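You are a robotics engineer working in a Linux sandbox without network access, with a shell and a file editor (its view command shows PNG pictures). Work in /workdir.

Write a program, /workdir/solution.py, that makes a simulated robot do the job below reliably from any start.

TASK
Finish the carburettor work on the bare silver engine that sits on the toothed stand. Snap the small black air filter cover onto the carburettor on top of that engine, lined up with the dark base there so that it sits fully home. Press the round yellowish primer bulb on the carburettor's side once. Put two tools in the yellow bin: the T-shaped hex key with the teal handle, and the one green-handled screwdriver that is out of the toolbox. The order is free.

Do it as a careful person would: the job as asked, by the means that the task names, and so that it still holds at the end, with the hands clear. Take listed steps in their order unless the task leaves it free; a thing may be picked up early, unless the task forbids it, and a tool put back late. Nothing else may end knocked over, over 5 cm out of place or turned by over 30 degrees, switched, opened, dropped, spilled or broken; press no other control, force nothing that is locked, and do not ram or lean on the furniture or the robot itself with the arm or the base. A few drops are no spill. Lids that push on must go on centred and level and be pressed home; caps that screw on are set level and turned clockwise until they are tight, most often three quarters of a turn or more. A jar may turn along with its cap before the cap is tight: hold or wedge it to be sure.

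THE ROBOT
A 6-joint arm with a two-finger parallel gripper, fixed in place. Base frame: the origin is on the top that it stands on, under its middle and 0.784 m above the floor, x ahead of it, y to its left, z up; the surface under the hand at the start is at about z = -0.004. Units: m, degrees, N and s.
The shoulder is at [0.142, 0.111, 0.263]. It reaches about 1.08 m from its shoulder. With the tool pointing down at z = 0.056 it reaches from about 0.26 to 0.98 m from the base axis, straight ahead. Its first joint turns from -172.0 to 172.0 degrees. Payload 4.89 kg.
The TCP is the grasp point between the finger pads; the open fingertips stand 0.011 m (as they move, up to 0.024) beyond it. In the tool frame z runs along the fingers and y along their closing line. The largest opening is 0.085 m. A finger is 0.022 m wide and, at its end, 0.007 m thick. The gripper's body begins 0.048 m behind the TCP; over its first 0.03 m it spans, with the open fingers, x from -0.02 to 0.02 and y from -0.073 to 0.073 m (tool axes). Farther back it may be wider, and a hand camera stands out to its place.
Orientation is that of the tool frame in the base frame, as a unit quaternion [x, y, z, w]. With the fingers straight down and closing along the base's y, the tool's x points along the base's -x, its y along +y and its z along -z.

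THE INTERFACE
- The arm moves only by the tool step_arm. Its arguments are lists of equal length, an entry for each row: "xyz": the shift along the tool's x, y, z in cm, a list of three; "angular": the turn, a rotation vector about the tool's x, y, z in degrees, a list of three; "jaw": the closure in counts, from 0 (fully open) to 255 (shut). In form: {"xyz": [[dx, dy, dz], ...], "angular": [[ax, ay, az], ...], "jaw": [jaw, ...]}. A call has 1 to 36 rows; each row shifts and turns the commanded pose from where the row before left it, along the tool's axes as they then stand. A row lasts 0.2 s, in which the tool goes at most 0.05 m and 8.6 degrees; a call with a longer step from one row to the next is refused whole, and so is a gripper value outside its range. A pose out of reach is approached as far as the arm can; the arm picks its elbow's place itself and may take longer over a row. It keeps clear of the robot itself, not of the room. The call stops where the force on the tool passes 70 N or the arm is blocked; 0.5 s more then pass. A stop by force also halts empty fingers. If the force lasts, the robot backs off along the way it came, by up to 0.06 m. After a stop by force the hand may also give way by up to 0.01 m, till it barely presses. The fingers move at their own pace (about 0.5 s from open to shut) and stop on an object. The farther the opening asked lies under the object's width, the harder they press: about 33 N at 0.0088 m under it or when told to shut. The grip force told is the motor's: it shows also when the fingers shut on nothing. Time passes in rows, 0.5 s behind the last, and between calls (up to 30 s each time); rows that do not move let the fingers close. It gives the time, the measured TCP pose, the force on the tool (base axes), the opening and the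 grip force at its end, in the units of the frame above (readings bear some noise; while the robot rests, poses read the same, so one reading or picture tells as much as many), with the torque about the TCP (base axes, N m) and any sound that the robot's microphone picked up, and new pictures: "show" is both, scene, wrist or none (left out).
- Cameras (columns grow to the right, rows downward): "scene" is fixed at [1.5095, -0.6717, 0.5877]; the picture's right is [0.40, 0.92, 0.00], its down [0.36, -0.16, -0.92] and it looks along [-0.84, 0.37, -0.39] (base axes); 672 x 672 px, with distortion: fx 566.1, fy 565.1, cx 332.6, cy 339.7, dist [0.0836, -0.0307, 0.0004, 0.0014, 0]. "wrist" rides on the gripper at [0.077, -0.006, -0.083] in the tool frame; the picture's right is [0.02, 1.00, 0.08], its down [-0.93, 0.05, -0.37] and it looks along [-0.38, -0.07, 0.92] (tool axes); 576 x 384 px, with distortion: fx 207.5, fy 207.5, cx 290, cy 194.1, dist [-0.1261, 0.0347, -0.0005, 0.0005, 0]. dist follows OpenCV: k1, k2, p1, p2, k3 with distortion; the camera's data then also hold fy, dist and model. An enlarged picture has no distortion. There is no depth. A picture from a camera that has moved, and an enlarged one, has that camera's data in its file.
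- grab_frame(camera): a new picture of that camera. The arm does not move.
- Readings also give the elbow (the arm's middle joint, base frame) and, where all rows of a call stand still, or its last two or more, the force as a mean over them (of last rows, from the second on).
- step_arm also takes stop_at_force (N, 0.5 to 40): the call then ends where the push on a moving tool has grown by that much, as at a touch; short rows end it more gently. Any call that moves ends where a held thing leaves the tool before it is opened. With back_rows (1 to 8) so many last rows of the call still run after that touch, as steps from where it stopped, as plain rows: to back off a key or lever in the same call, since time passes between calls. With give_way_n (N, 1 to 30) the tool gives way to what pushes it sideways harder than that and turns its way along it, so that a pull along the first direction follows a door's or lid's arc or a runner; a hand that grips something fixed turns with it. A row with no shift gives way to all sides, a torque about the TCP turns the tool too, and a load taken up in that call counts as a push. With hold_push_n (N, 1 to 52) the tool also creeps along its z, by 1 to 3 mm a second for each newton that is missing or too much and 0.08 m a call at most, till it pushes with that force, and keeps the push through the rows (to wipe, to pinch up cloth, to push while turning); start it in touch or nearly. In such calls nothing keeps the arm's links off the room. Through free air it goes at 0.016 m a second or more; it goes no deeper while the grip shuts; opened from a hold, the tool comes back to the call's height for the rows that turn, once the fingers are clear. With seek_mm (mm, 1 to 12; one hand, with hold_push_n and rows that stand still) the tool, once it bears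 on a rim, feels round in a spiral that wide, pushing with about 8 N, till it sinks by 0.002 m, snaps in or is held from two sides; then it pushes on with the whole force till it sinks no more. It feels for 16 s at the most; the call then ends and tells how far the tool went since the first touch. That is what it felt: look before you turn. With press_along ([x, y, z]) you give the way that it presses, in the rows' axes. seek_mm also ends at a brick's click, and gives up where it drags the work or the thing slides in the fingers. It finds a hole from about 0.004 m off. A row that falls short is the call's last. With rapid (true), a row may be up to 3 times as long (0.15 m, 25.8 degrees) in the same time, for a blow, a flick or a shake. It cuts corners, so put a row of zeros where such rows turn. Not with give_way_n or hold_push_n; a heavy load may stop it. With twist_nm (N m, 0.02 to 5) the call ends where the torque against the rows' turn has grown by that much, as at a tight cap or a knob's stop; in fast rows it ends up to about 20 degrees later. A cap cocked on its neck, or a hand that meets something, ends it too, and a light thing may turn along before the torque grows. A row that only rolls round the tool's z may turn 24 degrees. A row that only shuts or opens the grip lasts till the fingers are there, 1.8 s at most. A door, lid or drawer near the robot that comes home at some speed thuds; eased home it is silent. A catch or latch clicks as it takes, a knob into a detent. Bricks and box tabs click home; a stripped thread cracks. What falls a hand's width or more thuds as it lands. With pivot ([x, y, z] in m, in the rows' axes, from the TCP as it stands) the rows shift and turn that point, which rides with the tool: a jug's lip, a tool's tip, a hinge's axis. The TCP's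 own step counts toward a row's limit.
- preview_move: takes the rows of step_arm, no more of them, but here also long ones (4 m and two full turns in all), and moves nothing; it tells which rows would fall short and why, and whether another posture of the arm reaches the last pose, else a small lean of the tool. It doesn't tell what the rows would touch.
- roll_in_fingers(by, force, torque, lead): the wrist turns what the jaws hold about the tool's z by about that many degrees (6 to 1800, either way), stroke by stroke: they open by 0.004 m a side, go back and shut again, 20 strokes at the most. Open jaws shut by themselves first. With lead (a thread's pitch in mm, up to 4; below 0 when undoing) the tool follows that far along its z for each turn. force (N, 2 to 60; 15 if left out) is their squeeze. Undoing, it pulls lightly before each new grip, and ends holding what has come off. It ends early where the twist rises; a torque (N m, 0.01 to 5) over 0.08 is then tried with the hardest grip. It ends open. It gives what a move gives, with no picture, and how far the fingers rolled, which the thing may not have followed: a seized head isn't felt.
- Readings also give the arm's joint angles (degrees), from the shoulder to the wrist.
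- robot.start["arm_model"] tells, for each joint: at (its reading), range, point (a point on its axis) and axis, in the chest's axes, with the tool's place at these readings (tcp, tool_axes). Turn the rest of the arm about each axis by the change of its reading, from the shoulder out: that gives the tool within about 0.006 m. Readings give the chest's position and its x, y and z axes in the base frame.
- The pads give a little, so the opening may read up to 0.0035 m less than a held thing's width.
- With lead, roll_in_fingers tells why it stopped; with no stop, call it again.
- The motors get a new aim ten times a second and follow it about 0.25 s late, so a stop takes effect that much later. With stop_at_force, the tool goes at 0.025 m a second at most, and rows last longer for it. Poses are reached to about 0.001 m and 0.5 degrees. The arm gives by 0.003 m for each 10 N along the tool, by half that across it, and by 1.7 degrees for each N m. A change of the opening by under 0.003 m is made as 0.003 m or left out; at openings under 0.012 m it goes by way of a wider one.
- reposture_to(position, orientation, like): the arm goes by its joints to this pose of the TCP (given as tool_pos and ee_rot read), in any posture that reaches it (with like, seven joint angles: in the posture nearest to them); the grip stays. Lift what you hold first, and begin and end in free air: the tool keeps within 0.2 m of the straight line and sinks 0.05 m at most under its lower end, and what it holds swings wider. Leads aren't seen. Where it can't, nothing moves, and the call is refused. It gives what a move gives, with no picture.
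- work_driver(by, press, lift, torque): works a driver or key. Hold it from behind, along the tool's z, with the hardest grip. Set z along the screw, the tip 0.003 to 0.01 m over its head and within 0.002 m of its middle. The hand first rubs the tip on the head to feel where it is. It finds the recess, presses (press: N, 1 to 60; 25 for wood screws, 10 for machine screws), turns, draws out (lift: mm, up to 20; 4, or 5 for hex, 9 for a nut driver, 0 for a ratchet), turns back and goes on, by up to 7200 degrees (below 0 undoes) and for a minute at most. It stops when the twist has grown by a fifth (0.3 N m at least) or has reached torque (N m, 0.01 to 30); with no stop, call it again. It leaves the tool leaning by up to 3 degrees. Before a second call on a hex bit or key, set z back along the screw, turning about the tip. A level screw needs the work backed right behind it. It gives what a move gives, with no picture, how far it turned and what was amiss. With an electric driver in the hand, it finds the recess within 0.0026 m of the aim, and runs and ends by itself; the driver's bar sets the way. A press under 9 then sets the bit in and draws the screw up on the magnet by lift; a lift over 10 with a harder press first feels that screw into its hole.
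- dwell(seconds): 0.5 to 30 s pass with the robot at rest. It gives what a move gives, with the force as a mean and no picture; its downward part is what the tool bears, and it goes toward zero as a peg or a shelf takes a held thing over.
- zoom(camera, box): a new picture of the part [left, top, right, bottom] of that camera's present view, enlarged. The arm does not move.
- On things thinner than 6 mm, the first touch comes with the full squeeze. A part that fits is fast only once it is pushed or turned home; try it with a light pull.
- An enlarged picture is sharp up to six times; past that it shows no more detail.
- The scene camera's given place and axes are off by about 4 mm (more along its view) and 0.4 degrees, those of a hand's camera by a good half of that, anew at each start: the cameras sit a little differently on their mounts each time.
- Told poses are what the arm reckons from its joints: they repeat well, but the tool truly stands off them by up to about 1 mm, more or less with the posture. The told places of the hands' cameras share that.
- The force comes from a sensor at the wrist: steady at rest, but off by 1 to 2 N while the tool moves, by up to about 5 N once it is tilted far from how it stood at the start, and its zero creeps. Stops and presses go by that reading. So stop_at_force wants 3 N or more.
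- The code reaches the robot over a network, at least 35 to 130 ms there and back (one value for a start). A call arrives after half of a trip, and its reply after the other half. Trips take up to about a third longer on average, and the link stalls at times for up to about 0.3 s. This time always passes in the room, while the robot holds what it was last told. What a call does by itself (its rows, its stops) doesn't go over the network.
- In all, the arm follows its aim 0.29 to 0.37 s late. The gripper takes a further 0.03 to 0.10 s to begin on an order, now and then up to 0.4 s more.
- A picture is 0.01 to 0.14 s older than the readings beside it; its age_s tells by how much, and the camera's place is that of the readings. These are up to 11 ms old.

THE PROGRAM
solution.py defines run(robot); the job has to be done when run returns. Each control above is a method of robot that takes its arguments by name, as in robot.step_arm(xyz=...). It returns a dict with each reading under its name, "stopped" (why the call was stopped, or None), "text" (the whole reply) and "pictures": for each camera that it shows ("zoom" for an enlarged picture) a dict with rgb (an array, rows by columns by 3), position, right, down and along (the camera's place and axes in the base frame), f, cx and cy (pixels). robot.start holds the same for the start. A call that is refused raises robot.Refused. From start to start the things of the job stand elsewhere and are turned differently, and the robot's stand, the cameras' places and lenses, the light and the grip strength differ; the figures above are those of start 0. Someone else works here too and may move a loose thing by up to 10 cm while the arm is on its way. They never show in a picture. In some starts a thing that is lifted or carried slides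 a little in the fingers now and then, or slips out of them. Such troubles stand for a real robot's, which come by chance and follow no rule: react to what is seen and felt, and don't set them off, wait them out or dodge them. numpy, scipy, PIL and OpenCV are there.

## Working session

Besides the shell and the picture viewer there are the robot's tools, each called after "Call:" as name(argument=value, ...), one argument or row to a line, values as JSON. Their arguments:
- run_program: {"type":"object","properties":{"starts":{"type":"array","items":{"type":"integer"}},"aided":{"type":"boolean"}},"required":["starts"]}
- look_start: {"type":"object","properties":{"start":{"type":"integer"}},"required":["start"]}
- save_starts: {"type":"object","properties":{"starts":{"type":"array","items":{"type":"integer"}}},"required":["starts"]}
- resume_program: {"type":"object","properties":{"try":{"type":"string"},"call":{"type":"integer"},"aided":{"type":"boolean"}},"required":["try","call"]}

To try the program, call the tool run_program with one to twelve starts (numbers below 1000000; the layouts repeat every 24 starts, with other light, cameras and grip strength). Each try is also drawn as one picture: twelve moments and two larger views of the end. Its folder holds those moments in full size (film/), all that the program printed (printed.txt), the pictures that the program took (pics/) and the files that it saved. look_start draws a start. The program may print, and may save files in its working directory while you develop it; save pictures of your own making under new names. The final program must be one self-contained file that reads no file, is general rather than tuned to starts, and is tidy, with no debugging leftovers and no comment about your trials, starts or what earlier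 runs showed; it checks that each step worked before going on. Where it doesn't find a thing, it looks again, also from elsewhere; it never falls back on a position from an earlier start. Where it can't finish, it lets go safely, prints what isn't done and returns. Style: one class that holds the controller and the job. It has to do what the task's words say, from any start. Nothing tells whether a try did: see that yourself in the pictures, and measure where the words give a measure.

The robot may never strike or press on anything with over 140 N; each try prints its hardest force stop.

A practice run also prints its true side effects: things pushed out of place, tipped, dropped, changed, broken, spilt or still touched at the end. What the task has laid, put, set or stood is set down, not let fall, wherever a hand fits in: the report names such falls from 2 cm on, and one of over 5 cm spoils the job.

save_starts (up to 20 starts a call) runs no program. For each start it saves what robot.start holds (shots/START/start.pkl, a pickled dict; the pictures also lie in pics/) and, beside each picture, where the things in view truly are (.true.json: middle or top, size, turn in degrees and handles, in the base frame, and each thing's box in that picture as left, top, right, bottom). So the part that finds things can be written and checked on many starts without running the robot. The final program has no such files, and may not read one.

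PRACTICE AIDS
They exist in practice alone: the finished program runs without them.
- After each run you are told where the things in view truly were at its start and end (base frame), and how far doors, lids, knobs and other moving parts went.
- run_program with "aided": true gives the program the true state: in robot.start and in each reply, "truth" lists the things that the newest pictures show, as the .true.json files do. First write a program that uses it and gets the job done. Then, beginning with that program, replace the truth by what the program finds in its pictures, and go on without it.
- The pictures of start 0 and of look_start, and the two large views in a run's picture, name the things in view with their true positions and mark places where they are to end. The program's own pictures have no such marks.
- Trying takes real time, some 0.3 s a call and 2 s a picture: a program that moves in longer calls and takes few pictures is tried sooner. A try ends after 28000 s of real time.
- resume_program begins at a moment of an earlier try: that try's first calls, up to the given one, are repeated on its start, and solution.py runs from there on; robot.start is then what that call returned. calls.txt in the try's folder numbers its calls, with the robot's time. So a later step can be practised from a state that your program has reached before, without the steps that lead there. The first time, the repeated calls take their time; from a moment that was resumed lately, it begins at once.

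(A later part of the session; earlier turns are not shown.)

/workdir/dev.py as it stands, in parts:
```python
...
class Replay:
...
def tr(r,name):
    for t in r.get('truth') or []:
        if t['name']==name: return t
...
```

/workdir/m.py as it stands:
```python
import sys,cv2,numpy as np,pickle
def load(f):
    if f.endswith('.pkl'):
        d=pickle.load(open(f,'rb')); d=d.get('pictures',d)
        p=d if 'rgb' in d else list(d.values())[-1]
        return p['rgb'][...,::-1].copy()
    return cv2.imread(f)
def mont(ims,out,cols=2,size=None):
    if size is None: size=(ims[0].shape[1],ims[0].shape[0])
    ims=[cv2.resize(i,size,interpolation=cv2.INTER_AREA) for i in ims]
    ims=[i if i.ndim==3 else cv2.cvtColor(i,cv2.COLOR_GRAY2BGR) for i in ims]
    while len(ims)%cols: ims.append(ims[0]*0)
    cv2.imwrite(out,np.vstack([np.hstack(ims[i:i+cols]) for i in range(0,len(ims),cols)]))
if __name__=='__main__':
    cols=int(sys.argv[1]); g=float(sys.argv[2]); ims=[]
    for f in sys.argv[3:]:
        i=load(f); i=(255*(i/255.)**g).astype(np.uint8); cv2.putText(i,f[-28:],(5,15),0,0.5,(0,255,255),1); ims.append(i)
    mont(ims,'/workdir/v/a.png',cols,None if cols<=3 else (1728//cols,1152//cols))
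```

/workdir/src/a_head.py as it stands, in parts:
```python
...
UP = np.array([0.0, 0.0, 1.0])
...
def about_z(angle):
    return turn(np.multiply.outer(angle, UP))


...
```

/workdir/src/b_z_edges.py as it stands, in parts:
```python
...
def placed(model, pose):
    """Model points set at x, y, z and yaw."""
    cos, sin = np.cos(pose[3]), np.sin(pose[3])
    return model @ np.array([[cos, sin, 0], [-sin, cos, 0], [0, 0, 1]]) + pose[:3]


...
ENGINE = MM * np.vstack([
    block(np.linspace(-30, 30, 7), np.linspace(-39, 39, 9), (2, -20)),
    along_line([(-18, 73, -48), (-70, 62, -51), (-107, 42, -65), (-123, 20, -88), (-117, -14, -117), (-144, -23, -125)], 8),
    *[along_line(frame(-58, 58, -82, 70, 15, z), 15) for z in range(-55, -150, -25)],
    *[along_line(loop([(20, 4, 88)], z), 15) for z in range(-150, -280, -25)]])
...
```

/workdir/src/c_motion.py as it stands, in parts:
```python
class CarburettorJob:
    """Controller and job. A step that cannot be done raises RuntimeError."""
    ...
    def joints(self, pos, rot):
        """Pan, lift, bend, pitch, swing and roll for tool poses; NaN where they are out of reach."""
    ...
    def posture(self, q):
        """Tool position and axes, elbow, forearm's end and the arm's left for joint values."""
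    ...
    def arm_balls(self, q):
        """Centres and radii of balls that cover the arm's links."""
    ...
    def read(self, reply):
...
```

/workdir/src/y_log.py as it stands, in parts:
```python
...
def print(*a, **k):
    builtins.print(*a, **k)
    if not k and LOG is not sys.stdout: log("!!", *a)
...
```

Call:
run_program(
  starts=[0,1,2,3,4,5],
  aided=true,
)

```text
start 0: the program ran to its end; ended at 407 s after 212 calls; force stops 0; side effects: none; picture: runs/018_start0/film.png
truly, at the start (base frame, m): carburettor middle [0.447, -0.259, 0.265], turned 48.0 degrees; primer bulb middle [0.465, -0.22, 0.262], slid to -0.0 (shut 0.0, open 0.006); four millimetre tee hex key middle [0.871, 0.029, 0.004], turned -132.0 degrees; parts bin middle [0.805, -0.599, 0.055], turned -68.0 degrees; short green screwdriver middle [0.485, -0.471, 0.004], turned -172.0 degrees; throttle lever middle [0.432, -0.221, 0.262], turned to -0.0 degrees (shut 0.0, open 60.0); right carburettor screw middle [0.44, -0.23, 0.262], turned 48.0 degrees; left carburettor screw middle [0.447, -0.259, 0.262], turned 48.0 degrees; choke lever middle [0.473, -0.286, 0.274], turned to 0.0 degrees (shut 0.0, open 40.0); intake block middle [0.444, -0.244, 0.237], turned 48.0 degrees; spark plug middle [0.396, -0.192, 0.185], turned 48.0 degrees; bare engine middle [0.452, -0.266, 0.201], turned 48.0 degrees; starter cup middle [0.466, -0.275, 0.197], turned to 0.0 degrees (shut 0.0, open 360.0); stop switch wire middle [0.363, -0.313, 0.207]; sprocket engine stand middle [0.453, -0.251, 0.066], turned 83.0 degrees
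truly, at the end (base frame, m): carburettor middle [0.448, -0.261, 0.265], turned 48.0 degrees; primer bulb middle [0.465, -0.222, 0.262], slid to -0.0 (shut 0.0, open 0.006); four millimetre tee hex key middle [0.806, -0.627, 0.008], turned -6.0 degrees; parts bin middle [0.805, -0.599, 0.055], turned -68.0 degrees; short green screwdriver middle [0.484, -0.471, 0.004], turned -172.0 degrees; air filter cover middle [0.448, -0.267, 0.299], turned -133.0 degrees; choke lever middle [0.473, -0.288, 0.274], turned to 0.0 degrees (shut 0.0, open 40.0); throttle lever middle [0.432, -0.223, 0.262], turned to -0.0 degrees (shut 0.0, open 60.0); intake block middle [0.444, -0.245, 0.237], turned 48.0 degrees; left socket screw middle [0.423, -0.251, 0.231], turned 48.0 degrees; starter cup middle [0.466, -0.275, 0.197], turned to 0.0 degrees (shut 0.0, open 360.0); stop switch wire middle [0.363, -0.313, 0.207]; bare engine middle [0.452, -0.266, 0.201], turned 48.0 degrees; spark plug middle [0.396, -0.193, 0.185], turned 48.0 degrees; sprocket engine stand middle [0.453, -0.251, 0.066], turned 83.0 degrees
truly, parts that move: primer bulb slides from 0 (shut) to 6 (open) mm: -0 at the start, -0 to 6 on the way, -0 at the end; throttle lever turns from 0 (shut) to 60 (open) degrees: -0 at the start, -0 to -0 on the way, -0 at the end; choke lever turns from 0 (shut) to 40 (open) degrees: 0 at the start, 0 to 0 on the way, 0 at the end; starter cup turns from 0 (shut) to 360 (open) degrees: 0 at the start, 0 to 0 on the way, 0 at the end; teal pliers handle turns from 0 (shut) to 32 (open) degrees: -0 at the start, -0 to -0 on the way, -0 at the end; red pliers handle turns from 0 (shut) to 32 (open) degrees: 0 at the start, 0 to 0 on the way, 0 at the end
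Trying again: the hex key met something on its way down.
Trying again: the hex key met something on its way down.
Trying again: the screwdriver met something on its way down.
Trying again: the screwdriver met something on its way down.
Trying again: the screwdriver met something on its way down.
Trying again: the screwdriver met something on its way down.
Trying again: the screwdriver met something on its way down.
Trying again: the screwdriver met something on its way down.
Not done: putting the screwdriver into the bin.

start 1: the program ran to its end; ended at 269 s after 151 calls; force stops 0; side effects: none; picture: runs/018_start1/film.png
truly, at the start (base frame, m): carburettor middle [0.466, -0.179, 0.261], turned 61.0 degrees; primer bulb middle [0.475, -0.137, 0.257], slid to -0.0 (shut 0.0, open 0.006); four millimetre tee hex key middle [0.791, 0.133, 0.0], turned -75.0 degrees; parts bin middle [0.781, -0.439, 0.058], turned -133.0 degrees; short green screwdriver middle [0.853, -0.21, -0.001], turned -3.0 degrees; stop switch wire middle [0.396, -0.251, 0.203]; spark plug boot middle [0.176, -0.59, 0.152], turned 38.0 degrees; ignition lead middle [0.135, -0.572, 0.133]; engine cover middle [0.212, -0.548, 0.094], turned 38.0 degrees; red stop wire middle [0.127, -0.556, 0.117]; choke lever middle [0.498, -0.199, 0.27], turned to 0.0 degrees (shut 0.0, open 40.0); throttle lever middle [0.443, -0.145, 0.257], turned to -0.0 degrees (shut 0.0, open 60.0); intake block middle [0.46, -0.165, 0.232], turned 61.0 degrees; bare engine middle [0.473, -0.185, 0.196], turned 61.0 degrees; spark plug middle [0.401, -0.126, 0.181], turned 61.0 degrees; red engine middle [0.192, -0.554, 0.053], turned 38.0 degrees
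truly, at the end (base frame, m): carburettor middle [0.467, -0.18, 0.261], turned 61.0 degrees; primer bulb middle [0.475, -0.139, 0.257], slid to -0.0 (shut 0.0, open 0.006); four millimetre tee hex key middle [0.786, -0.432, 0.004], turned 128.0 degrees; parts bin middle [0.781, -0.439, 0.058], turned -133.0 degrees; short green screwdriver middle [0.728, -0.431, 0.004], turned -62.0 degrees; air filter cover middle [0.469, -0.186, 0.295], turned -119.0 degrees; choke lever middle [0.498, -0.201, 0.27], turned to 0.0 degrees (shut 0.0, open 40.0); throttle lever middle [0.443, -0.147, 0.257], turned to -0.0 degrees (shut 0.0, open 60.0); intake block middle [0.46, -0.165, 0.232], turned 61.0 degrees; starter cup middle [0.488, -0.19, 0.193], turned to 0.0 degrees (shut 0.0, open 360.0); bare engine middle [0.473, -0.185, 0.196], turned 61.0 degrees; stop switch wire middle [0.396, -0.251, 0.203]; spark plug middle [0.401, -0.126, 0.181], turned 61.0 degrees; sprocket engine stand middle [0.47, -0.17, 0.061], turned 96.0 degrees
truly, parts that move: primer bulb slides from 0 (shut) to 6 (open) mm: -0 at the start, -0 to 5.4 on the way, -0 at the end; choke lever turns from 0 (shut) to 40 (open) degrees: 0 at the start, 0 to 0 on the way, 0 at the end; throttle lever turns from 0 (shut) to 60 (open) degrees: -0 at the start, -0 to -0 on the way, -0 at the end; starter cup turns from 0 (shut) to 360 (open) degrees: 0 at the start, 0 to 0 on the way, 0 at the end; red pliers handle turns from 0 (shut) to 32 (open) degrees: 0 at the start, 0 to 0 on the way, 0 at the end; teal pliers handle turns from 0 (shut) to 32 (open) degrees: -0 at the start, -0 to -0 on the way, -0 at the end

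start 2: the program ran to its end; ended at 477 s after 261 calls; force stops 0; side effects: none; picture: runs/018_start2/film.png
truly, at the start (base frame, m): carburettor middle [0.516, -0.13, 0.269], turned 62.0 degrees; primer bulb middle [0.525, -0.089, 0.266], slid to -0.0 (shut 0.0, open 0.006); four millimetre tee hex key middle [0.759, 0.103, 0.008], turned -86.0 degrees; parts bin middle [0.879, -0.537, 0.061], turned 31.0 degrees; short green screwdriver middle [0.971, -0.234, 0.008], turned -105.0 degrees; left carburettor screw middle [0.516, -0.13, 0.266], turned 62.0 degrees; choke lever middle [0.548, -0.15, 0.278], turned to 0.0 degrees (shut 0.0, open 40.0); right carburettor screw middle [0.503, -0.104, 0.266], turned 62.0 degrees; throttle lever middle [0.493, -0.097, 0.266], turned to -0.0 degrees (shut 0.0, open 60.0); intake block middle [0.51, -0.116, 0.241], turned 62.0 degrees; stop switch wire middle [0.447, -0.203, 0.211]; bare engine middle [0.523, -0.136, 0.205], turned 62.0 degrees; starter cup middle [0.538, -0.141, 0.201], turned to 0.0 degrees (shut 0.0, open 360.0); spark plug middle [0.451, -0.078, 0.189], turned 62.0 degrees; sprocket engine stand middle [0.52, -0.121, 0.07], turned 97.0 degrees
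truly, at the end (base frame, m): carburettor middle [0.518, -0.131, 0.269], turned 62.0 degrees; primer bulb middle [0.526, -0.09, 0.266], slid to -0.0 (shut 0.0, open 0.006); parts bin middle [0.879, -0.537, 0.061], turned 31.0 degrees; short green screwdriver middle [0.97, -0.235, 0.008], turned -105.0 degrees; air filter cover middle [0.52, -0.137, 0.303], turned -119.0 degrees; choke lever middle [0.549, -0.151, 0.278], turned to 0.0 degrees (shut 0.0, open 40.0); throttle lever middle [0.494, -0.098, 0.266], turned to -0.0 degrees (shut 0.0, open 60.0); intake block middle [0.511, -0.117, 0.241], turned 62.0 degrees; starter cup middle [0.539, -0.142, 0.201], turned to 0.0 degrees (shut 0.0, open 360.0); bare engine middle [0.524, -0.136, 0.205], turned 62.0 degrees; stop switch wire middle [0.447, -0.203, 0.211]; spark plug middle [0.451, -0.078, 0.189], turned 62.0 degrees; sprocket engine stand middle [0.521, -0.121, 0.07], turned 97.0 degrees
truly, parts that move: primer bulb slides from 0 (shut) to 6 (open) mm: -0 at the start, -0 to 6 on the way, -0 at the end; choke lever turns from 0 (shut) to 40 (open) degrees: 0 at the start, 0 to 0 on the way, 0 at the end; throttle lever turns from 0 (shut) to 60 (open) degrees: -0 at the start, -0 to -0 on the way, -0 at the end; starter cup turns from 0 (shut) to 360 (open) degrees: 0 at the start, 0 to 0 on the way, 0 at the end; teal pliers handle turns from 0 (shut) to 32 (open) degrees: -0 at the start, -0 to -0 on the way, -0 at the end
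Trying again: the hex key met something on its way down.
Trying again: the screwdriver met something on its way down.
Trying again: the screwdriver met something on its way down.
Trying again: the screwdriver met something on its way down.
Trying again: the screwdriver met something on its way down.
Trying again: the screwdriver met something on its way down.
Trying again: the screwdriver met something on its way down.
Not done: putting the screwdriver into the bin.

start 3: the program ran to its end; ended at 284 s after 148 calls; force stops 0; side effects: none; picture: runs/018_start3/film.png
truly, at the start (base frame, m): carburettor middle [0.79, -0.301, 0.261], turned -84.0 degrees; primer bulb middle [0.807, -0.34, 0.257], slid to -0.0 (shut 0.0, open 0.006); four millimetre tee hex key middle [0.758, -0.713, 0.0], turned -72.0 degrees; parts bin middle [0.291, -0.274, 0.052], turned 63.0 degrees; short green screwdriver middle [0.503, -0.487, -0.001], turned 157.0 degrees; choke lever middle [0.753, -0.302, 0.27], turned to 0.0 degrees (shut 0.0, open 40.0); stop switch wire middle [0.807, -0.202, 0.203]; starter cup middle [0.766, -0.304, 0.193], turned to 0.0 degrees (shut 0.0, open 360.0); intake block middle [0.804, -0.309, 0.232], turned -84.0 degrees; bare engine middle [0.782, -0.3, 0.196], turned -84.0 degrees
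truly, at the end (base frame, m): carburettor middle [0.79, -0.301, 0.261], turned -84.0 degrees; primer bulb middle [0.807, -0.34, 0.257], slid to -0.0 (shut 0.0, open 0.006); parts bin middle [0.291, -0.274, 0.052], turned 63.0 degrees; air filter cover middle [0.785, -0.297, 0.295], turned 95.0 degrees; choke lever middle [0.753, -0.301, 0.27], turned to 0.0 degrees (shut 0.0, open 40.0); intake block middle [0.804, -0.308, 0.232], turned -84.0 degrees; starter cup middle [0.766, -0.304, 0.193], turned to -0.0 degrees (shut 0.0, open 360.0); bare engine middle [0.782, -0.3, 0.196], turned -84.0 degrees; stop switch wire middle [0.807, -0.202, 0.203]; spark plug middle [0.874, -0.308, 0.181], turned -84.0 degrees; sprocket engine stand middle [0.793, -0.311, 0.061], turned -49.0 degrees
truly, parts that move: primer bulb slides from 0 (shut) to 6 (open) mm: -0 at the start, -0 to 6 on the way, -0 at the end; choke lever turns from 0 (shut) to 40 (open) degrees: 0 at the start, 0 to 0 on the way, 0 at the end; starter cup turns from 0 (shut) to 360 (open) degrees: 0 at the start, 0 to 0 on the way, -0 at the end; throttle lever turns from 0 (shut) to 60 (open) degrees: -0 at the start, -0 to -0 on the way, -0 at the end

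start 4: the program ran to its end; ended at 377 s after 191 calls; force stops 0; side effects: none; picture: runs/018_start4/film.png
truly, at the start (base frame, m): carburettor middle [0.459, -0.17, 0.261], turned 60.0 degrees; primer bulb middle [0.469, -0.129, 0.258], slid to -0.0 (shut 0.0, open 0.006); four millimetre tee hex key middle [0.788, 0.199, 0.001], turned 92.0 degrees; parts bin middle [0.79, -0.562, 0.054], turned -6.0 degrees; short green screwdriver middle [0.798, -0.351, 0.0], turned -114.0 degrees; choke lever middle [0.489, -0.191, 0.271], turned to 0.0 degrees (shut 0.0, open 40.0); left carburettor screw middle [0.459, -0.17, 0.258], turned 60.0 degrees; right carburettor screw middle [0.446, -0.143, 0.258], turned 60.0 degrees; throttle lever middle [0.436, -0.136, 0.258], turned to -0.0 degrees (shut 0.0, open 60.0); intake block middle [0.453, -0.156, 0.233], turned 60.0 degrees; starter cup middle [0.48, -0.182, 0.194], turned to 0.0 degrees (shut 0.0, open 360.0); bare engine middle [0.465, -0.176, 0.197], turned 60.0 degrees; spark plug middle [0.395, -0.115, 0.182], turned 60.0 degrees; stop switch wire middle [0.387, -0.24, 0.204]; sprocket engine stand middle [0.463, -0.161, 0.062], turned 95.0 degrees
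truly, at the end (base frame, m): carburettor middle [0.458, -0.17, 0.261], turned 57.0 degrees; primer bulb middle [0.469, -0.129, 0.258], slid to -0.0 (shut 0.0, open 0.006); four millimetre tee hex key middle [0.787, 0.2, 0.001], turned 92.0 degrees; parts bin middle [0.789, -0.562, 0.054], turned -6.0 degrees; air filter cover middle [0.459, -0.176, 0.296], turned -121.0 degrees; choke lever middle [0.487, -0.193, 0.271], turned to 0.0 degrees (shut 0.0, open 40.0); throttle lever middle [0.437, -0.135, 0.258], turned to -0.0 degrees (shut 0.0, open 60.0); intake block middle [0.452, -0.156, 0.233], turned 59.0 degrees; starter cup middle [0.48, -0.182, 0.194], turned to 0.0 degrees (shut 0.0, open 360.0); stop switch wire middle [0.387, -0.24, 0.204]; bare engine middle [0.465, -0.176, 0.197], turned 60.0 degrees; spark plug middle [0.395, -0.115, 0.182], turned 60.0 degrees; sprocket engine stand middle [0.463, -0.161, 0.062], turned 95.0 degrees
truly, parts that move: primer bulb slides from 0 (shut) to 6 (open) mm: -0 at the start, -0 to 6 on the way, -0 at the end; choke lever turns from 0 (shut) to 40 (open) degrees: 0 at the start, 0 to 0 on the way, 0 at the end; throttle lever turns from 0 (shut) to 60 (open) degrees: -0 at the start, -0 to -0 on the way, -0 at the end; starter cup turns from 0 (shut) to 360 (open) degrees: 0 at the start, 0 to 0 on the way, 0 at the end
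Trying again: the hex key met something on its way down.
Trying again: the hex key met something on its way down.
Trying again: the hex key met something on its way down.
Trying again: the hex key met something on its way down.
Trying again: the hex key met something on its way down.
Trying again: the hex key met something on its way down.
Not done: putting the hex key into the bin.

start 5: the program ran to its end; ended at 348 s after 188 calls; force stops 0; side effects: none; picture: runs/018_start5/film.png
truly, at the start (base frame, m): carburettor middle [0.693, -0.217, 0.26], turned -85.0 degrees; primer bulb middle [0.708, -0.256, 0.257], slid to -0.0 (shut 0.0, open 0.006); four millimetre tee hex key middle [0.595, -0.734, 0.0], turned -103.0 degrees; parts bin middle [0.297, -0.375, 0.058], turned -170.0 degrees; short green screwdriver middle [0.531, -0.314, -0.001], turned -108.0 degrees
truly, at the end (base frame, m): carburettor middle [0.693, -0.216, 0.26], turned -88.0 degrees; primer bulb middle [0.708, -0.256, 0.257], slid to -0.0 (shut 0.0, open 0.006); parts bin middle [0.297, -0.375, 0.058], turned -170.0 degrees; air filter cover middle [0.689, -0.211, 0.294], turned 94.0 degrees; choke lever middle [0.656, -0.214, 0.269], turned to 0.0 degrees (shut 0.0, open 40.0); throttle lever middle [0.731, -0.233, 0.257], turned to -0.0 degrees (shut 0.0, open 60.0); intake block middle [0.706, -0.225, 0.232], turned -86.0 degrees; starter cup middle [0.668, -0.219, 0.193], turned to -0.0 degrees (shut 0.0, open 360.0); bare engine middle [0.684, -0.216, 0.196], turned -85.0 degrees; stop switch wire middle [0.712, -0.119, 0.203]; spark plug middle [0.776, -0.226, 0.181], turned -85.0 degrees; sprocket engine stand middle [0.695, -0.227, 0.061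], turned -50.0 degrees
truly, parts that move: primer bulb slides from 0 (shut) to 6 (open) mm: -0 at the start, -0 to 5.2 on the way, -0 at the end; choke lever turns from 0 (shut) to 40 (open) degrees: 0 at the start, 0 to 0 on the way, 0 at the end; starter cup turns from 0 (shut) to 360 (open) degrees: 0 at the start, 0 to 0 on the way, -0 at the end; throttle lever turns from 0 (shut) to 60 (open) degrees: -0 at the start, -0 to -0 on the way, -0 at the end
```

```bash
cd /workdir; grep -E "plan|grip|berth|put down|check|!!" runs/018_start0/log.txt | head -24 | cut -c1-170; echo; grep -E "plan|grip|berth|put down|!!" runs/018_start4/log.txt | head -5| cut -c1-170;  grep -E "plan|grip|berth|put down|!!" runs/018_start2/log.txt | head -12| cut -c1-170; echo; grep -E "screw |push|base" runs/018_start4/log.txt | tail -n +5 | cut -c1-100; grep -c push runs/018*/log.txt; grep bulb runs/018*/log.txt
```

```text
[59] plan 150 0.0 0.5117 (np.float64(0.25132741228718347), array([ 0.0247, -0.    ,  0.0331]), array([ 0.2079, -0.    , -0.9781]))
[65] gripped hex key 0.0045 [-0.37  0.18  0.32] 29.5 [ 0.0003 -0.0011 -0.0013]
[66] berth [ 0.0039 -0.0442  0.0302] 60.0 [ 0.2054 -0.0322 -0.9781]
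[69] check bin [-0.002   0.0004  0.     -0.005 ] 0.7047
[70] put down hex key [ 0.0011 -0.0001  0.0268] [-0.2   0.13  0.11]
[70] !! Trying again: the hex key met something on its way down.
[71] berth [ 0.0039 -0.0442  0.0302] 60.0 [ 0.2054 -0.0322 -0.9781]
[73] check bin [-0.002   0.0004  0.     -0.0064] 0.7129
[88] put down hex key [ 0.0068 -0.0062  0.0177] [-0.49  0.78 -0.04]
[88] !! Trying again: the hex key met something on its way down.
[89] berth [ 0.0039 -0.0442  0.0302] 60.0 [ 0.2054 -0.0322 -0.9781]
[91] check bin [-0.0021  0.0004  0.     -0.0051] 0.6944
[103] put down hex key [ 0.0037 -0.0031  0.0098] [-0.31  0.53 -0.35]
[117] plan 150 0.377 1.5049 (np.float64(0.6710258003941646), array([-0.0377,  0.    ,  0.0171]), array([-0.309 ,  0.    , -0.9511]))
[123] gripped screwdriver 0.0189 [0.09 0.78 1.29] 32.6 [-0.0001 -0.0001 -0.0009]
[124] berth [ 0.0127 -0.0152  0.0309] 60.0 [ 0.3053 -0.0478 -0.9511]
[126] check bin [-0.0018 -0.0016  0.     -0.0013] 0.7845
[127] put down screwdriver [0.0002 0.0016 0.0377] [-0.5  0.3 -1. ]
[127] !! Trying again: the screwdriver met something on its way down.
[128] berth [ 0.0127 -0.0152  0.0309] 60.0 [ 0.3053 -0.0478 -0.9511]
[130] check bin [-0.0015 -0.0023  0.     -0.0031] 0.766
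[131] put down screwdriver [-0.0006  0.0012  0.0343] [ 0.4  0.9 -0.4]
[131] !! Trying again: the screwdriver met something on its way down.
[132] berth [ 0.0127 -0.0152  0.0309] 60.0 [ 0.3053 -0.0478 -0.9511]

[62] plan 150 0.0 0.423 (np.float64(0.0), array([ 0.028 , -0.    ,  0.0255]), array([ 0., -0., -1.]))
[68] gripped hex key 0.0043 [-0.11  0.71  0.32] 30.8 [ 0.0006 -0.0011 -0.0006]
[69] berth [-0.0033  0.027   0.0285] -420.0 [-0. -0. -1.]
[73] put down hex key [ 0.0008 -0.0025  0.0271] [-0.33  0.47 -0.32]
[73] !! Trying again: the hex key met something on its way down.
[62] plan 150 0.0 2.2809 (np.float64(1.076991118430775), array([-0.0234, -0.    ,  0.0215]), array([ 0.309 , -0.    , -0.9511]))
[68] gripped hex key 0.0043 [-0.14 -0.35 -0.18] 36.3 [0.0001 0.0002 0.0026]
[69] berth [ 0.0189 -0.0035  0.05  ] -60.0 [ 0.4599 -0.2557 -0.8503]
[83] put down hex key [-0.0047 -0.0029  0.0147] [ 0.   -0.53 -1.64]
[83] !! Trying again: the hex key met something on its way down.
[84] berth [ 0.0189 -0.0035  0.05  ] -60.0 [ 0.4599 -0.2557 -0.8503]
[97] put down hex key [ 0.0002 -0.0018  0.0075] [ 0.36 -0.48 -1.77]
[111] plan 46 1.1309 3.2968 (np.float64(1.5944932670571812), array([-0.02  ,  0.0029,  0.0285]), array([ 0.    ,  0.2756, -0.9613]))
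[118] gripped screwdriver 0.0043 [ 0.01 -0.45 -0.2 ] 36.0 [-0.0008  0.0006 -0.0022]
[119] berth [-0.0153  0.0164  0.0491] -150.0 [ 0.1321 -0.3328 -0.9337]
[135] put down screwdriver [ 0.0049 -0.0019  0.0174] [-0.21 -0.21 -1.11]
[135] !! Trying again: the screwdriver met something on its way down.

[177] base [ 0.4592 -0.1767  0.2808  1.0319] 1.2936
[179] screw [-0.3244  7.0687  0.    ] 1.1358
[183] push 3.6076 [-0.21 -0.45  0.34] []
[184] push 2.7076 [-0.56 -0.29  3.69] []
[185] push 2.4076 [-1.68  0.53  8.74] []
[186] push 2.1076 [-3.46  2.22 13.62] ['snap']
[187] push 2.0076 [-2.82  3.4  19.66] ['snap']
runs/018_start0/log.txt:5
runs/018_start1/log.txt:7
runs/018_start2/log.txt:6
runs/018_start3/log.txt:7
runs/018_start4/log.txt:5
runs/018_start5/log.txt:28
runs/018_start0/log.txt:[47] bulb ['click'] 6.8103 0.0073 0.0
runs/018_start1/log.txt:[58] bulb ['click'] 6.231 0.0064 0.0
runs/018_start2/log.txt:[50] bulb ['click'] 6.7035 0.0071 0.0
runs/018_start3/log.txt:[50] bulb ['click'] 6.881 0.0075 0.0
runs/018_start4/log.txt:[50] bulb ['click'] 8.5052 0.0072 0.0
runs/018_start5/log.txt:[58] bulb ['click'] 6.0275 0.0066 0.0
```

```bash
cd /workdir && cat > st.py <<'EOF'
from dev import *
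import sys
s=int(sys.argv[1]); R=Replay(s); a,b=(int(x) for x in sys.argv[2:4]); full=len(sys.argv)>4
for i,(n,k,r) in enumerate(R.calls):
    if a<=i+1<=b and (full or r.get('stopped') or r.get('heard') or 'reach' in r['text']):
        if n!='step_arm': print(i+1,n); continue
        ex=[l for l in r['text'].split('\n') if not l.startswith(('clock','tool_pos','ee_rot','contact_f','wrist_t','width','gripper_f','joint','elbow','chest','truth','mean'))]
        print(i+1,len(k['xyz']),r['tool_pos'],r['contact_force'],r['width'],r['joint angles'][3],' '.join(ex)[:150])
EOF
python st.py 0 60 135; python st.py 4 60 80; grep -E "screw |push|base|grip" runs/018_start5/log.txt | tail -n +7 | cut -c1-70 | grep -v "push.* 0\.[0-9]*\] "; grep -E "screw " runs/018*/log.txt;  grep -E "cover" runs/018_start4/log.txt
```

```text
70 30 [0.766, -0.6194, 0.0529] [0.0, 0.2, -0.7] 0.0045 32.2 the upper arm leant on something, up to 80 N hardest press of base, trunk or arm so far: 79 N stops so far: 1 stopped in row 30: the arm was blocked (
75 3 [0.7677, -0.6219, 0.0415] [0.3, 0.6, -0.6] 0.0045 30.7 the upper arm leant on something, up to 82 N hardest press of base, trunk or arm so far: 82 N stops so far: 2 stopped in row 3: the arm was blocked (u
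81 3 [0.769, -0.6233, 0.0416] [0.0, 0.3, -0.6] 0.0045 30.9 the upper arm leant on something, up to 83 N hardest press of base, trunk or arm so far: 82 N stops so far: 3 stopped in row 3: the arm was blocked (u
86 3 [0.7708, -0.625, 0.044] [0.1, 0.3, -0.3] 0.0045 30.8 the upper arm leant on something, up to 80 N hardest press of base, trunk or arm so far: 82 N stops so far: 4 stopped in row 2: the arm was blocked (u
95 3 [0.7663, -0.6201, 0.035] [-0.4, 0.8, 0.0] 0.0045 31.6 the upper arm leant on something, up to 79 N hardest press of base, trunk or arm so far: 82 N stops so far: 5 stopped in row 2: the arm was blocked (u
100 3 [0.7678, -0.6217, 0.0367] [-0.7, 0.8, -0.6] 0.0045 31.5 the upper arm leant on something, up to 82 N hardest press of base, trunk or arm so far: 82 N stops so far: 6 stopped in row 3: the arm was blocked (u
127 30 [0.7949, -0.6122, 0.0645] [-0.5, 0.3, -1.0] 0.0189 32.3 the upper arm leant on something, up to 79 N hardest press of base, trunk or arm so far: 82 N stops so far: 7 stopped in row 28: the arm was blocked (
131 30 [0.7941, -0.6126, 0.0611] [0.4, 0.9, -0.4] 0.0189 32.6 the upper arm leant on something, up to 76 N hardest press of base, trunk or arm so far: 82 N stops so far: 8 stopped in row 29: the arm was blocked (
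135 30 [0.7953, -0.6125, 0.0609] [0.5, 0.8, -0.7] 0.0189 32.9 the upper arm leant on something, up to 97 N hardest press of base, trunk or arm so far: 97 N stops so far: 9 stopped in row 29: the arm was blocked (
73 30 [0.7899, -0.5367, 0.0485] [0.2, 0.7, -0.4] 0.0043 27.3 the upper arm leant on something, up to 74 N hardest press of base, trunk or arm so far: 53 N stops so far: 1 stopped in row 30: the arm was blocked (
77 30 [0.7916, -0.5361, 0.05] [-1.0, 1.2, -1.0] 0.0043 27.1 the upper arm leant on something, up to 80 N hardest press of base, trunk or arm so far: 56 N stops so far: 2 stopped in row 29: the arm was blocked (
[137] gripped air filter cover 0.056 [ 0.52 -0.17  0.42] 44.8 [ 0.0004
[141] base [ 0.6884 -0.2118  0.2795  4.7887] 1.2941
[143] screw [-0.6096  6.3033  0.    ] 1.1412
[148] push 2.097 [-0.49  0.55  2.53] []
[149] push 1.997 [-1.33  1.24  6.84] []
[150] push 1.897 [-2.15  2.   12.55] []
[151] push 1.897 [-2.54  2.44 17.01] []
[152] push 1.797 [-3.21  3.15 22.69] []
[153] push 1.797 [-3.81  3.58 27.06] []
[154] push 1.697 [-4.45  4.05 31.08] []
[155] push 1.397 [-4.55  4.23 36.66] []
[156] push 0.997 [-2.3   2.62 39.47] []
[157] push -0.403 [-1.65  2.37 41.53] []
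[158] push -1.603 [-0.94  4.19 44.23] []
[159] screw [ 0.3337 -2.2258  0.    ] 1.377
[164] push -0.1569 [-1.71  1.74  4.35] []
[165] push -0.1569 [-2.25  2.38  8.57] []
[166] push -0.1569 [-2.47  2.45 14.05] []
[167] push -0.1569 [-2.1   2.31 18.66] []
[168] push -0.1569 [-2.32  2.45 22.66] []
[169] push -0.2569 [-3.12  3.03 28.65] []
[170] push -0.2569 [-3.73  3.44 32.69] []
[171] push -0.2569 [-4.54  4.07 38.69] []
[172] push -2.8569 [-1.91  4.04 37.79] []
[173] screw [-0.0619 -0.9192  0.    ] 1.4144
[180] push -0.7015 [-0.15 -0.19  1.95] []
[181] push -0.9015 [-0.49  0.17  7.05] []
[182] push -1.0015 [-1.07  0.39 11.14] []
[183] push -1.2015 [-0.19  0.   16.53] []
[184] push -2.1015 [-3.64  1.71 19.93] ['snap']
runs/018_start0/log.txt:[200] screw [ 0.1668 -0.4327  0.    ] 1.3569
runs/018_start1/log.txt:[137] screw [ 0.0238 -0.2644  0.    ] 1.3543
runs/018_start2/log.txt:[248] screw [ 0.3646 -1.2989  0.    ] 1.3241
runs/018_start3/log.txt:[134] screw [-0.2613  2.2259  0.    ] 1.3113
runs/018_start4/log.txt:[179] screw [-0.3244  7.0687  0.    ] 1.1358
runs/018_start5/log.txt:[143] screw [-0.6096  6.3033  0.    ] 1.1412
runs/018_start5/log.txt:[159] screw [ 0.3337 -2.2258  0.    ] 1.377
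runs/018_start5/log.txt:[173] screw [-0.0619 -0.9192  0.    ] 1.4144
[167] air filter cover [ 0.3093 -0.3285 -0.0071  1.583 ] 1.1814 1
[169] air filter cover [ 0.3106 -0.3285 -0.0071  1.5957] 1.2552 1
[173] gripped air filter cover 0.0531 [0.13 1.06 1.09] 35.0 [0.0012 0.001  0.0002]
```

```bash
cd /workdir && cat > t.py <<'EOF'
from dev import *
for s in (0,2,4):
    R=Replay(s); j=CarburettorJob(R); c=tr(R.start,'carburettor'); B=np.r_[np.array(c['centre'])+about_z(np.radians(c['yaw']))@[-0.0045,-0.0044,0.019],np.radians(c['yaw'])]
    P=placed(ENGINE,B); k=0
    for i,(n,kw,r) in enumerate(R.calls):
        if 'leant' in r['text']:
            k+=1
            if k==1 and s==0: print(r['text'][r['text'].index('the upper'):][:700], j.offsets, j.upper,j.fore,j.shoulder)
            if k%3!=1: continue
            j.read(r); q=j.joints(j.true_pos,j.true_rot); C,rad=j.arm_balls(q); d=np.linalg.norm(C[:,None]-P,axis=2)-rad[:,None]; a,b=np.unravel_index(d.argmin(),d.shape)
            _,_,el,end,left=j.posture(q); out=np.cross(left,UP); M=np.array([out,left,UP])
            print(s,i+1,np.degrees(q[:3]).round(1),r['joint angles'][:4],'gap',d.min().round(4),a,'plate rel elbow',(M@(B[:3]-el)).round(3),'near',(M@(P[b]-el)).round(3))
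EOF
python t.py
```

```text
the upper arm leant on something, up to 80 N
chest position: [-0.0, 0.0001, 0.2629]
chest axes: [[1.0, 0.0, 0.0], [0.0, 1.0, 0.0], [0.0, 0.0, 1.0]]
hardest press of base, trunk or arm so far: 79 N
stops so far: 1
stopped in row 30: the arm was blocked (upper arm on something outside); the commanded pose is now the measured one [0.     0.138  0.138  0.007  0.0069 0.134  0.134 ] 0.42503129001300133 0.3919616518987195 [0.06   0.0001 0.2629]
0 70 [-51.6  16.1  32.1] [-51.6, 73.9, 0.0, 32.2] gap 0.0325 10 plate rel elbow [ 0.04   0.139 -0.097] near [-0.002  0.152 -0.095]
0 76 [-51.7  14.6  31.1] [-51.6, 75.5, 0.0, 30.9] gap 0.0225 9 plate rel elbow [ 0.037  0.139 -0.086] near [ 0.002  0.113 -0.084]
0 79 [-51.6  14.5  30.7] [-51.6, 75.7, 0.0, 30.6] gap 0.0212 9 plate rel elbow [ 0.037  0.139 -0.085] near [ 0.002  0.113 -0.083]
0 82 [-51.6  14.5  30.6] [-51.6, 75.6, 0.0, 30.6] gap 0.0214 9 plate rel elbow [ 0.037  0.139 -0.085] near [ 0.002  0.113 -0.083]
0 85 [-51.6  14.5  31.1] [-51.6, 75.6, 0.0, 30.9] gap 0.0216 9 plate rel elbow [ 0.037  0.139 -0.086] near [ 0.002  0.113 -0.084]
0 88 [-51.6  14.5  30.8] [-51.6, 75.6, 0.0, 30.7] gap 0.0215 9 plate rel elbow [ 0.037  0.139 -0.085] near [ 0.002  0.112 -0.083]
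0 93 [-51.6  14.6  31.4] [-51.6, 75.7, 0.0, 31.0] gap 0.0218 9 plate rel elbow [ 0.037  0.138 -0.086] near [ 0.002  0.112 -0.084]
0 96 [-51.6  14.5  31.6] [-51.6, 75.5, 0.0, 31.7] gap 0.0213 9 plate rel elbow [ 0.037  0.139 -0.085] near [ 0.002  0.112 -0.083]
0 99 [-51.6  14.5  31.6] [-51.6, 75.7, 0.0, 31.3] gap 0.0217 9 plate rel elbow [ 0.037  0.139 -0.086] near [ 0.002  0.112 -0.084]
0 102 [-51.6  14.5  31.3] [-51.6, 75.6, 0.0, 31.4] gap 0.0211 9 plate rel elbow [ 0.037  0.138 -0.085] near [ 0.002  0.112 -0.083]
0 105 [-51.5  14.4  30.6] [-51.5, 75.7, 0.0, 30.6] gap 0.021 9 plate rel elbow [ 0.037  0.138 -0.085] near [ 0.002  0.112 -0.083]
0 131 [-50.9  15.9  32.5] [-50.9, 74.1, 0.0, 32.6] gap 0.0315 9 plate rel elbow [ 0.042  0.133 -0.095] near [ 0.005  0.117 -0.093]
0 168 [-50.8  16.   33.2] [-50.8, 74.1, 0.0, 33.1] gap 0.0321 10 plate rel elbow [ 0.042  0.133 -0.096] near [-0.001  0.156 -0.094]
2 76 [-41.8  14.6  38.9] [-41.8, 75.4, 0.0, 38.9] gap 0.0194 10 plate rel elbow [ 0.021  0.204 -0.082] near [-0.001  0.168 -0.08 ]
2 79 [-41.8  14.6  39.1] [-41.8, 75.5, 0.0, 38.9] gap 0.0197 10 plate rel elbow [ 0.021  0.204 -0.082] near [-0.001  0.168 -0.08 ]
2 82 [-42.1  15.9  40.2] [-42.1, 74.1, 0.0, 40.2] gap 0.0292 10 plate rel elbow [ 0.022  0.206 -0.092] near [-0.008  0.167 -0.09 ]
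2 91 [-41.8  14.6  38.9] [-41.8, 75.6, 0.0, 38.8] gap 0.0194 10 plate rel elbow [ 0.02   0.204 -0.082] near [-0.001  0.168 -0.08 ]
2 94 [-41.9  14.5  38.7] [-41.9, 75.5, 0.0, 38.8] gap 0.0191 10 plate rel elbow [ 0.02   0.204 -0.081] near [-0.001  0.168 -0.079]
2 97 [-41.9  14.5  39. ] [-41.9, 75.6, 0.0, 38.9] gap 0.0193 10 plate rel elbow [ 0.02   0.204 -0.082] near [-0.001  0.168 -0.08 ]
2 100 [-41.8  24.4  36.8] [-41.8, 65.6, 0.0, 36.7] gap 0.088 10 plate rel elbow [ 0.045  0.204 -0.151] near [ 0.014  0.165 -0.149]
2 124 [-39.  15.  33.] [-39.0, 75.2, 0.0, 32.8] gap 0.0209 10 plate rel elbow [ 0.031  0.182 -0.085] near [-0.004  0.155 -0.083]
2 127 [-38.9  15.1  32.9] [-38.9, 75.1, 0.0, 32.8] gap 0.0214 10 plate rel elbow [ 0.031  0.182 -0.085] near [-0.003  0.155 -0.083]
2 130 [-38.9  15.   32.6] [-38.9, 75.0, 0.0, 32.6] gap 0.0214 10 plate rel elbow [ 0.031  0.182 -0.085] near [-0.003  0.155 -0.083]
2 133 [-38.9  15.   32.8] [-38.9, 75.1, 0.0, 32.6] gap 0.0211 10 plate rel elbow [ 0.031  0.182 -0.085] near [-0.004  0.155 -0.083]
2 136 [-38.9  21.9  27.1] [-38.9, 68.1, 0.0, 26.9] gap 0.0703 10 plate rel elbow [ 0.047  0.182 -0.134] near [ 0.013  0.155 -0.132]
2 141 [-39.   15.1  32.7] [-39.0, 75.0, 0.0, 32.5] gap 0.0219 10 plate rel elbow [ 0.031  0.182 -0.086] near [-0.003  0.155 -0.084]
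2 144 [-39.   15.   32.7] [-39.0, 75.1, 0.0, 32.5] gap 0.0212 10 plate rel elbow [ 0.031  0.182 -0.085] near [-0.004  0.155 -0.083]
2 147 [-39.   15.   32.6] [-39.0, 75.1, 0.0, 32.5] gap 0.0212 10 plate rel elbow [ 0.031  0.182 -0.085] near [-0.004  0.155 -0.083]
2 150 [-39.   15.   32.7] [-39.0, 75.1, 0.0, 32.6] gap 0.021 10 plate rel elbow [ 0.031  0.182 -0.085] near [-0.004  0.155 -0.083]
2 153 [-39.   15.   32.7] [-39.0, 75.0, 0.0, 32.6] gap 0.0213 10 plate rel elbow [ 0.031  0.182 -0.085] near [-0.003  0.155 -0.083]
2 187 [-39.  15.  33.] [-39.0, 75.0, 0.0, 32.9] gap 0.0213 10 plate rel elbow [ 0.031  0.183 -0.085] near [-0.004  0.155 -0.083]
2 190 [-39.   15.   33.2] [-39.0, 75.1, 0.0, 33.0] gap 0.0211 10 plate rel elbow [ 0.031  0.182 -0.085] near [-0.004  0.155 -0.083]
2 193 [-39.  15.  33.] [-39.0, 75.1, 0.0, 32.9] gap 0.0212 10 plate rel elbow [ 0.031  0.182 -0.085] near [-0.004  0.155 -0.083]
2 196 [-39.   15.   33.1] [-38.9, 75.2, 0.0, 32.9] gap 0.021 10 plate rel elbow [ 0.031  0.182 -0.085] near [-0.004  0.155 -0.083]
2 199 [-38.9  15.   32.8] [-38.9, 75.1, 0.0, 32.7] gap 0.021 10 plate rel elbow [ 0.031  0.182 -0.085] near [-0.004  0.155 -0.083]
2 207 [-38.9  15.   33. ] [-39.0, 75.1, 0.0, 32.8] gap 0.0213 10 plate rel elbow [ 0.031  0.182 -0.085] near [-0.003  0.155 -0.083]
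2 210 [-39.   15.   33.2] [-38.9, 75.2, 0.0, 32.9] gap 0.0212 10 plate rel elbow [ 0.031  0.182 -0.085] near [-0.004  0.155 -0.083]
2 213 [-38.9  15.1  33. ] [-39.0, 75.1, 0.0, 32.8] gap 0.0214 10 plate rel elbow [ 0.031  0.182 -0.085] near [-0.003  0.155 -0.083]
2 216 [-39.   14.9  32.9] [-38.9, 75.2, 0.0, 32.7] gap 0.0206 10 plate rel elbow [ 0.031  0.182 -0.084] near [-0.004  0.155 -0.082]
2 219 [-39.   15.   33.1] [-39.0, 75.1, 0.0, 33.0] gap 0.0209 10 plate rel elbow [ 0.031  0.182 -0.085] near [-0.004  0.155 -0.083]
4 73 [-44.9  15.1  27.6] [-44.9, 75.0, 0.0, 27.3] gap 0.0288 4 plate rel elbow [-0.002  0.158 -0.094] near [-0.037  0.138 -0.092]
4 110 [-44.7  14.9  26.6] [-44.7, 75.1, 0.0, 26.7] gap 0.0273 4 plate rel elbow [-0.002  0.157 -0.092] near [-0.037  0.137 -0.09 ]
```

```bash
cd /workdir && ls runs/018_start4/film/ runs/018_start0/film; sed -n '70,100p;127,135p' runs/018_start0/calls.txt | tr '\n' ' '
```

```text
runs/018_start0/film:
00_0s.png
01_21s.png
02_45s.png
03_68s.png
04_90s.png
05_117s.png
06_156s.png
07_186s.png
08_242s.png
09_296s.png
10_357s.png
11_407s.png

runs/018_start4/film/:
00_0s.png
01_21s.png
02_41s.png
03_68s.png
04_90s.png
05_120s.png
06_152s.png
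07_181s.png
08_219s.png
09_279s.png
10_330s.png
11_377s.png
70 127.9 s step_arm 71 130.2 s step_arm 72 132.2 s step_arm 73 132.2 s grab_frame 74 138.9 s step_arm 75 140.0 s step_arm 76 141.3 s step_arm 77 142.5 s step_arm 78 143.8 s step_arm 79 145.0 s step_arm 80 146.2 s step_arm 81 147.3 s step_arm 82 148.5 s step_arm 83 149.8 s step_arm 84 151.0 s step_arm 85 152.2 s step_arm 86 153.2 s step_arm 87 154.4 s step_arm 88 155.7 s step_arm 89 157.9 s step_arm 90 159.9 s step_arm 91 159.9 s grab_frame 92 166.6 s step_arm 93 167.9 s step_arm 94 169.1 s step_arm 95 170.0 s step_arm 96 171.3 s step_arm 97 172.5 s step_arm 98 173.7 s step_arm 99 175.0 s step_arm 100 176.0 s step_arm 127 230.9 s step_arm 128 232.9 s step_arm 129 234.7 s step_arm 130 234.7 s grab_frame 131 241.8 s step_arm 132 243.8 s step_arm 133 245.6 s step_arm 134 245.8 s grab_frame 135 252.9 s step_arm 
```

```bash
cd /workdir && python -c "
import cv2
from m import mont
ims=[cv2.imread(f) for f in ('runs/018_start0/film/06_156s.png','runs/018_start0/film/08_242s.png')]
print(ims[0].shape)
mont([cv2.resize(i[130:400,130:430],None,fx=2,fy=2,interpolation=cv2.INTER_CUBIC) for i in ims],'v/a.png',2)
"; cat > t.py <<'EOF'
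from dev import *
import re
for s,a,b in ((0,70,82),(2,72,84)):
    R=Replay(s); j=CarburettorJob(R); c=tr(R.start,'carburettor')
    for i,(n,kw,r) in enumerate(R.calls[a-1:b]):
        if n=='step_arm': print(i+a, round(r['elbow'][2]-c['foot_top_z'][1],4), re.findall(r'up to \d+ N',r['text']),bool(r['stopped']))
EOF
python t.py | tr '\n' ';'
```

```text
(400, 640, 3)
70 0.097 ['up to 80 N'] True;71 0.139 [] False;72 0.1329 [] False;74 0.0851 ['up to 62 N'] False;75 0.0862 ['up to 82 N'] True;76 0.0862 ['up to 27 N'] False;77 0.0849 ['up to 54 N'] False;78 0.0849 ['up to 56 N'] False;79 0.084 ['up to 74 N'] False;80 0.084 ['up to 79 N'] False;81 0.0862 ['up to 83 N'] True;82 0.0851 ['up to 49 N'] False;73 0.084 [] False;74 0.0831 [] False;75 0.0831 [] False;76 0.082 ['up to 7 N'] False;77 0.082 ['up to 19 N'] False;78 0.0809 ['up to 43 N'] False;79 0.0809 ['up to 43 N'] False;80 0.0809 ['up to 63 N'] False;81 0.0809 ['up to 76 N'] False;82 0.0909 ['up to 80 N'] True;83 0.09 [] False;84 0.1549 [] False;
```

View /workdir/v/a.png

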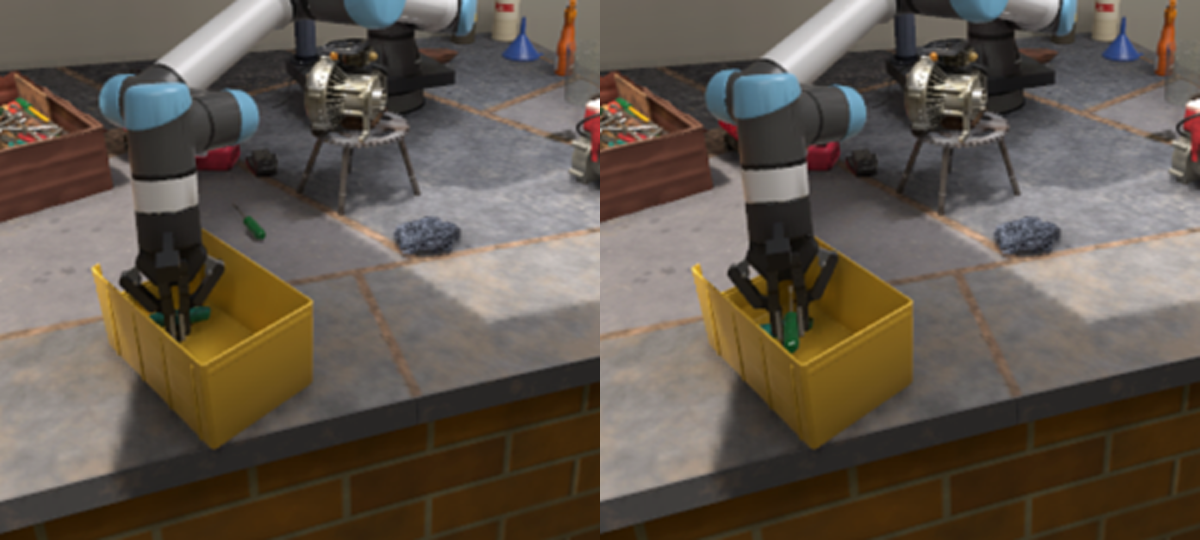

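```bash
cd /workdir && cat > trk.py <<'EOF'
from dev import *
import sys
s=int(sys.argv[1]); R=Replay(s); a,b=(int(x) for x in sys.argv[2:4]); j=CarburettorJob(R)
N=dict(carb='carburettor',key='four millimetre tee hex key',drv='short green screwdriver',bin='parts bin',cov='air filter cover',eng='bare engine')
last={}
for i,(n,k,r) in enumerate(R.calls):
    if 'tool_pos' in r: j.read(r)
    if a<=i+1<=b and n!='step_arm':
        for q in sys.argv[4:]:
            t=tr(r,N.get(q,q))
            if t and last.get(q)!=(t['centre'],t.get('yaw')):
                last[q]=(t['centre'],t.get('yaw')); d=(np.array(t['centre'])-j.true_pos)@j.true_rot
                print(i+1,q,t['centre'],t.get('yaw'),t.get('tilt'),t.get('foot_top_z'),*(('in hand',(d*1000).round(1),j.width) if np.linalg.norm(d)<0.08 else ()))
EOF
python trk.py 5 0 200 carb cov eng; python trk.py 4 160 200 carb cov; python st.py 5 50 200; python -c "
from dev import *
print(Replay(0).calls[75][2].keys())"
```

```text
2 carb [0.693, -0.217, 0.26] -85.0 0 [0.242, 0.279]
10 eng [0.684, -0.216, 0.196] -85.0 0 [0.131, 0.261]
41 cov [0.704, -0.006, 0.004] -52.0 0 [-0.009, 0.018]
63 carb [0.693, -0.216, 0.26] -86.0 0 [0.242, 0.279]
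141 cov [0.769, -0.213, 0.345] 89.0 0 [0.331, 0.359] in hand [10.2  0.1 12.4] 0.056
143 cov [0.687, -0.214, 0.324] 94.0 0 [0.31, 0.337] in hand [ 9.5  0.1 11.8] 0.056
159 cov [0.693, -0.211, 0.292] 94.0 1 [0.278, 0.307] in hand [11.2 -0.4  9. ] 0.056
173 cov [0.687, -0.212, 0.294] 94.0 1 [0.28, 0.308] in hand [12.9 -0.5  6.1] 0.056
161 carb [0.458, -0.171, 0.261] 59.0 0 [0.243, 0.28]
164 cov [0.31, -0.329, 0.005] 91.0 0 [-0.008, 0.019]
177 cov [0.392, -0.147, 0.346] -110.0 2 [0.331, 0.361] in hand [21.   0.2 10.4] 0.0519
179 cov [0.465, -0.179, 0.324] -121.0 2 [0.309, 0.339] in hand [21.1  0.5 10.2] 0.0519
58 20 [0.709, -0.2655, 0.2739] [0.9, -6.2, 0.0] 0.0 77.2 heard: click
162 4 [0.6989, -0.2108, 0.3023] [4.8, -0.3, 13.1] 0.056 80.1 heard: snap
176 4 [0.702, -0.2104, 0.3094] [0.3, 0.3, -0.9] 0.056 78.5 heard: pop
184 3 [0.7014, -0.2105, 0.3] [-3.2, 1.9, 19.4] 0.056 79.5 heard: snap
dict_keys(['stopped', 'text', 'clock', 'tool_pos', 'ee_rot', 'contact_force', 'mean force', 'wrist_torque', 'width', 'gripper_force', 'joint angles', 'elbow', "joints allow a turn about the tool's z of", 'the upper arm leant on something, up to 27 N', 'chest position', 'chest axes', 'hardest press of base, trunk or arm so far', 'stops so far', 'truth', 'pictures'])
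```

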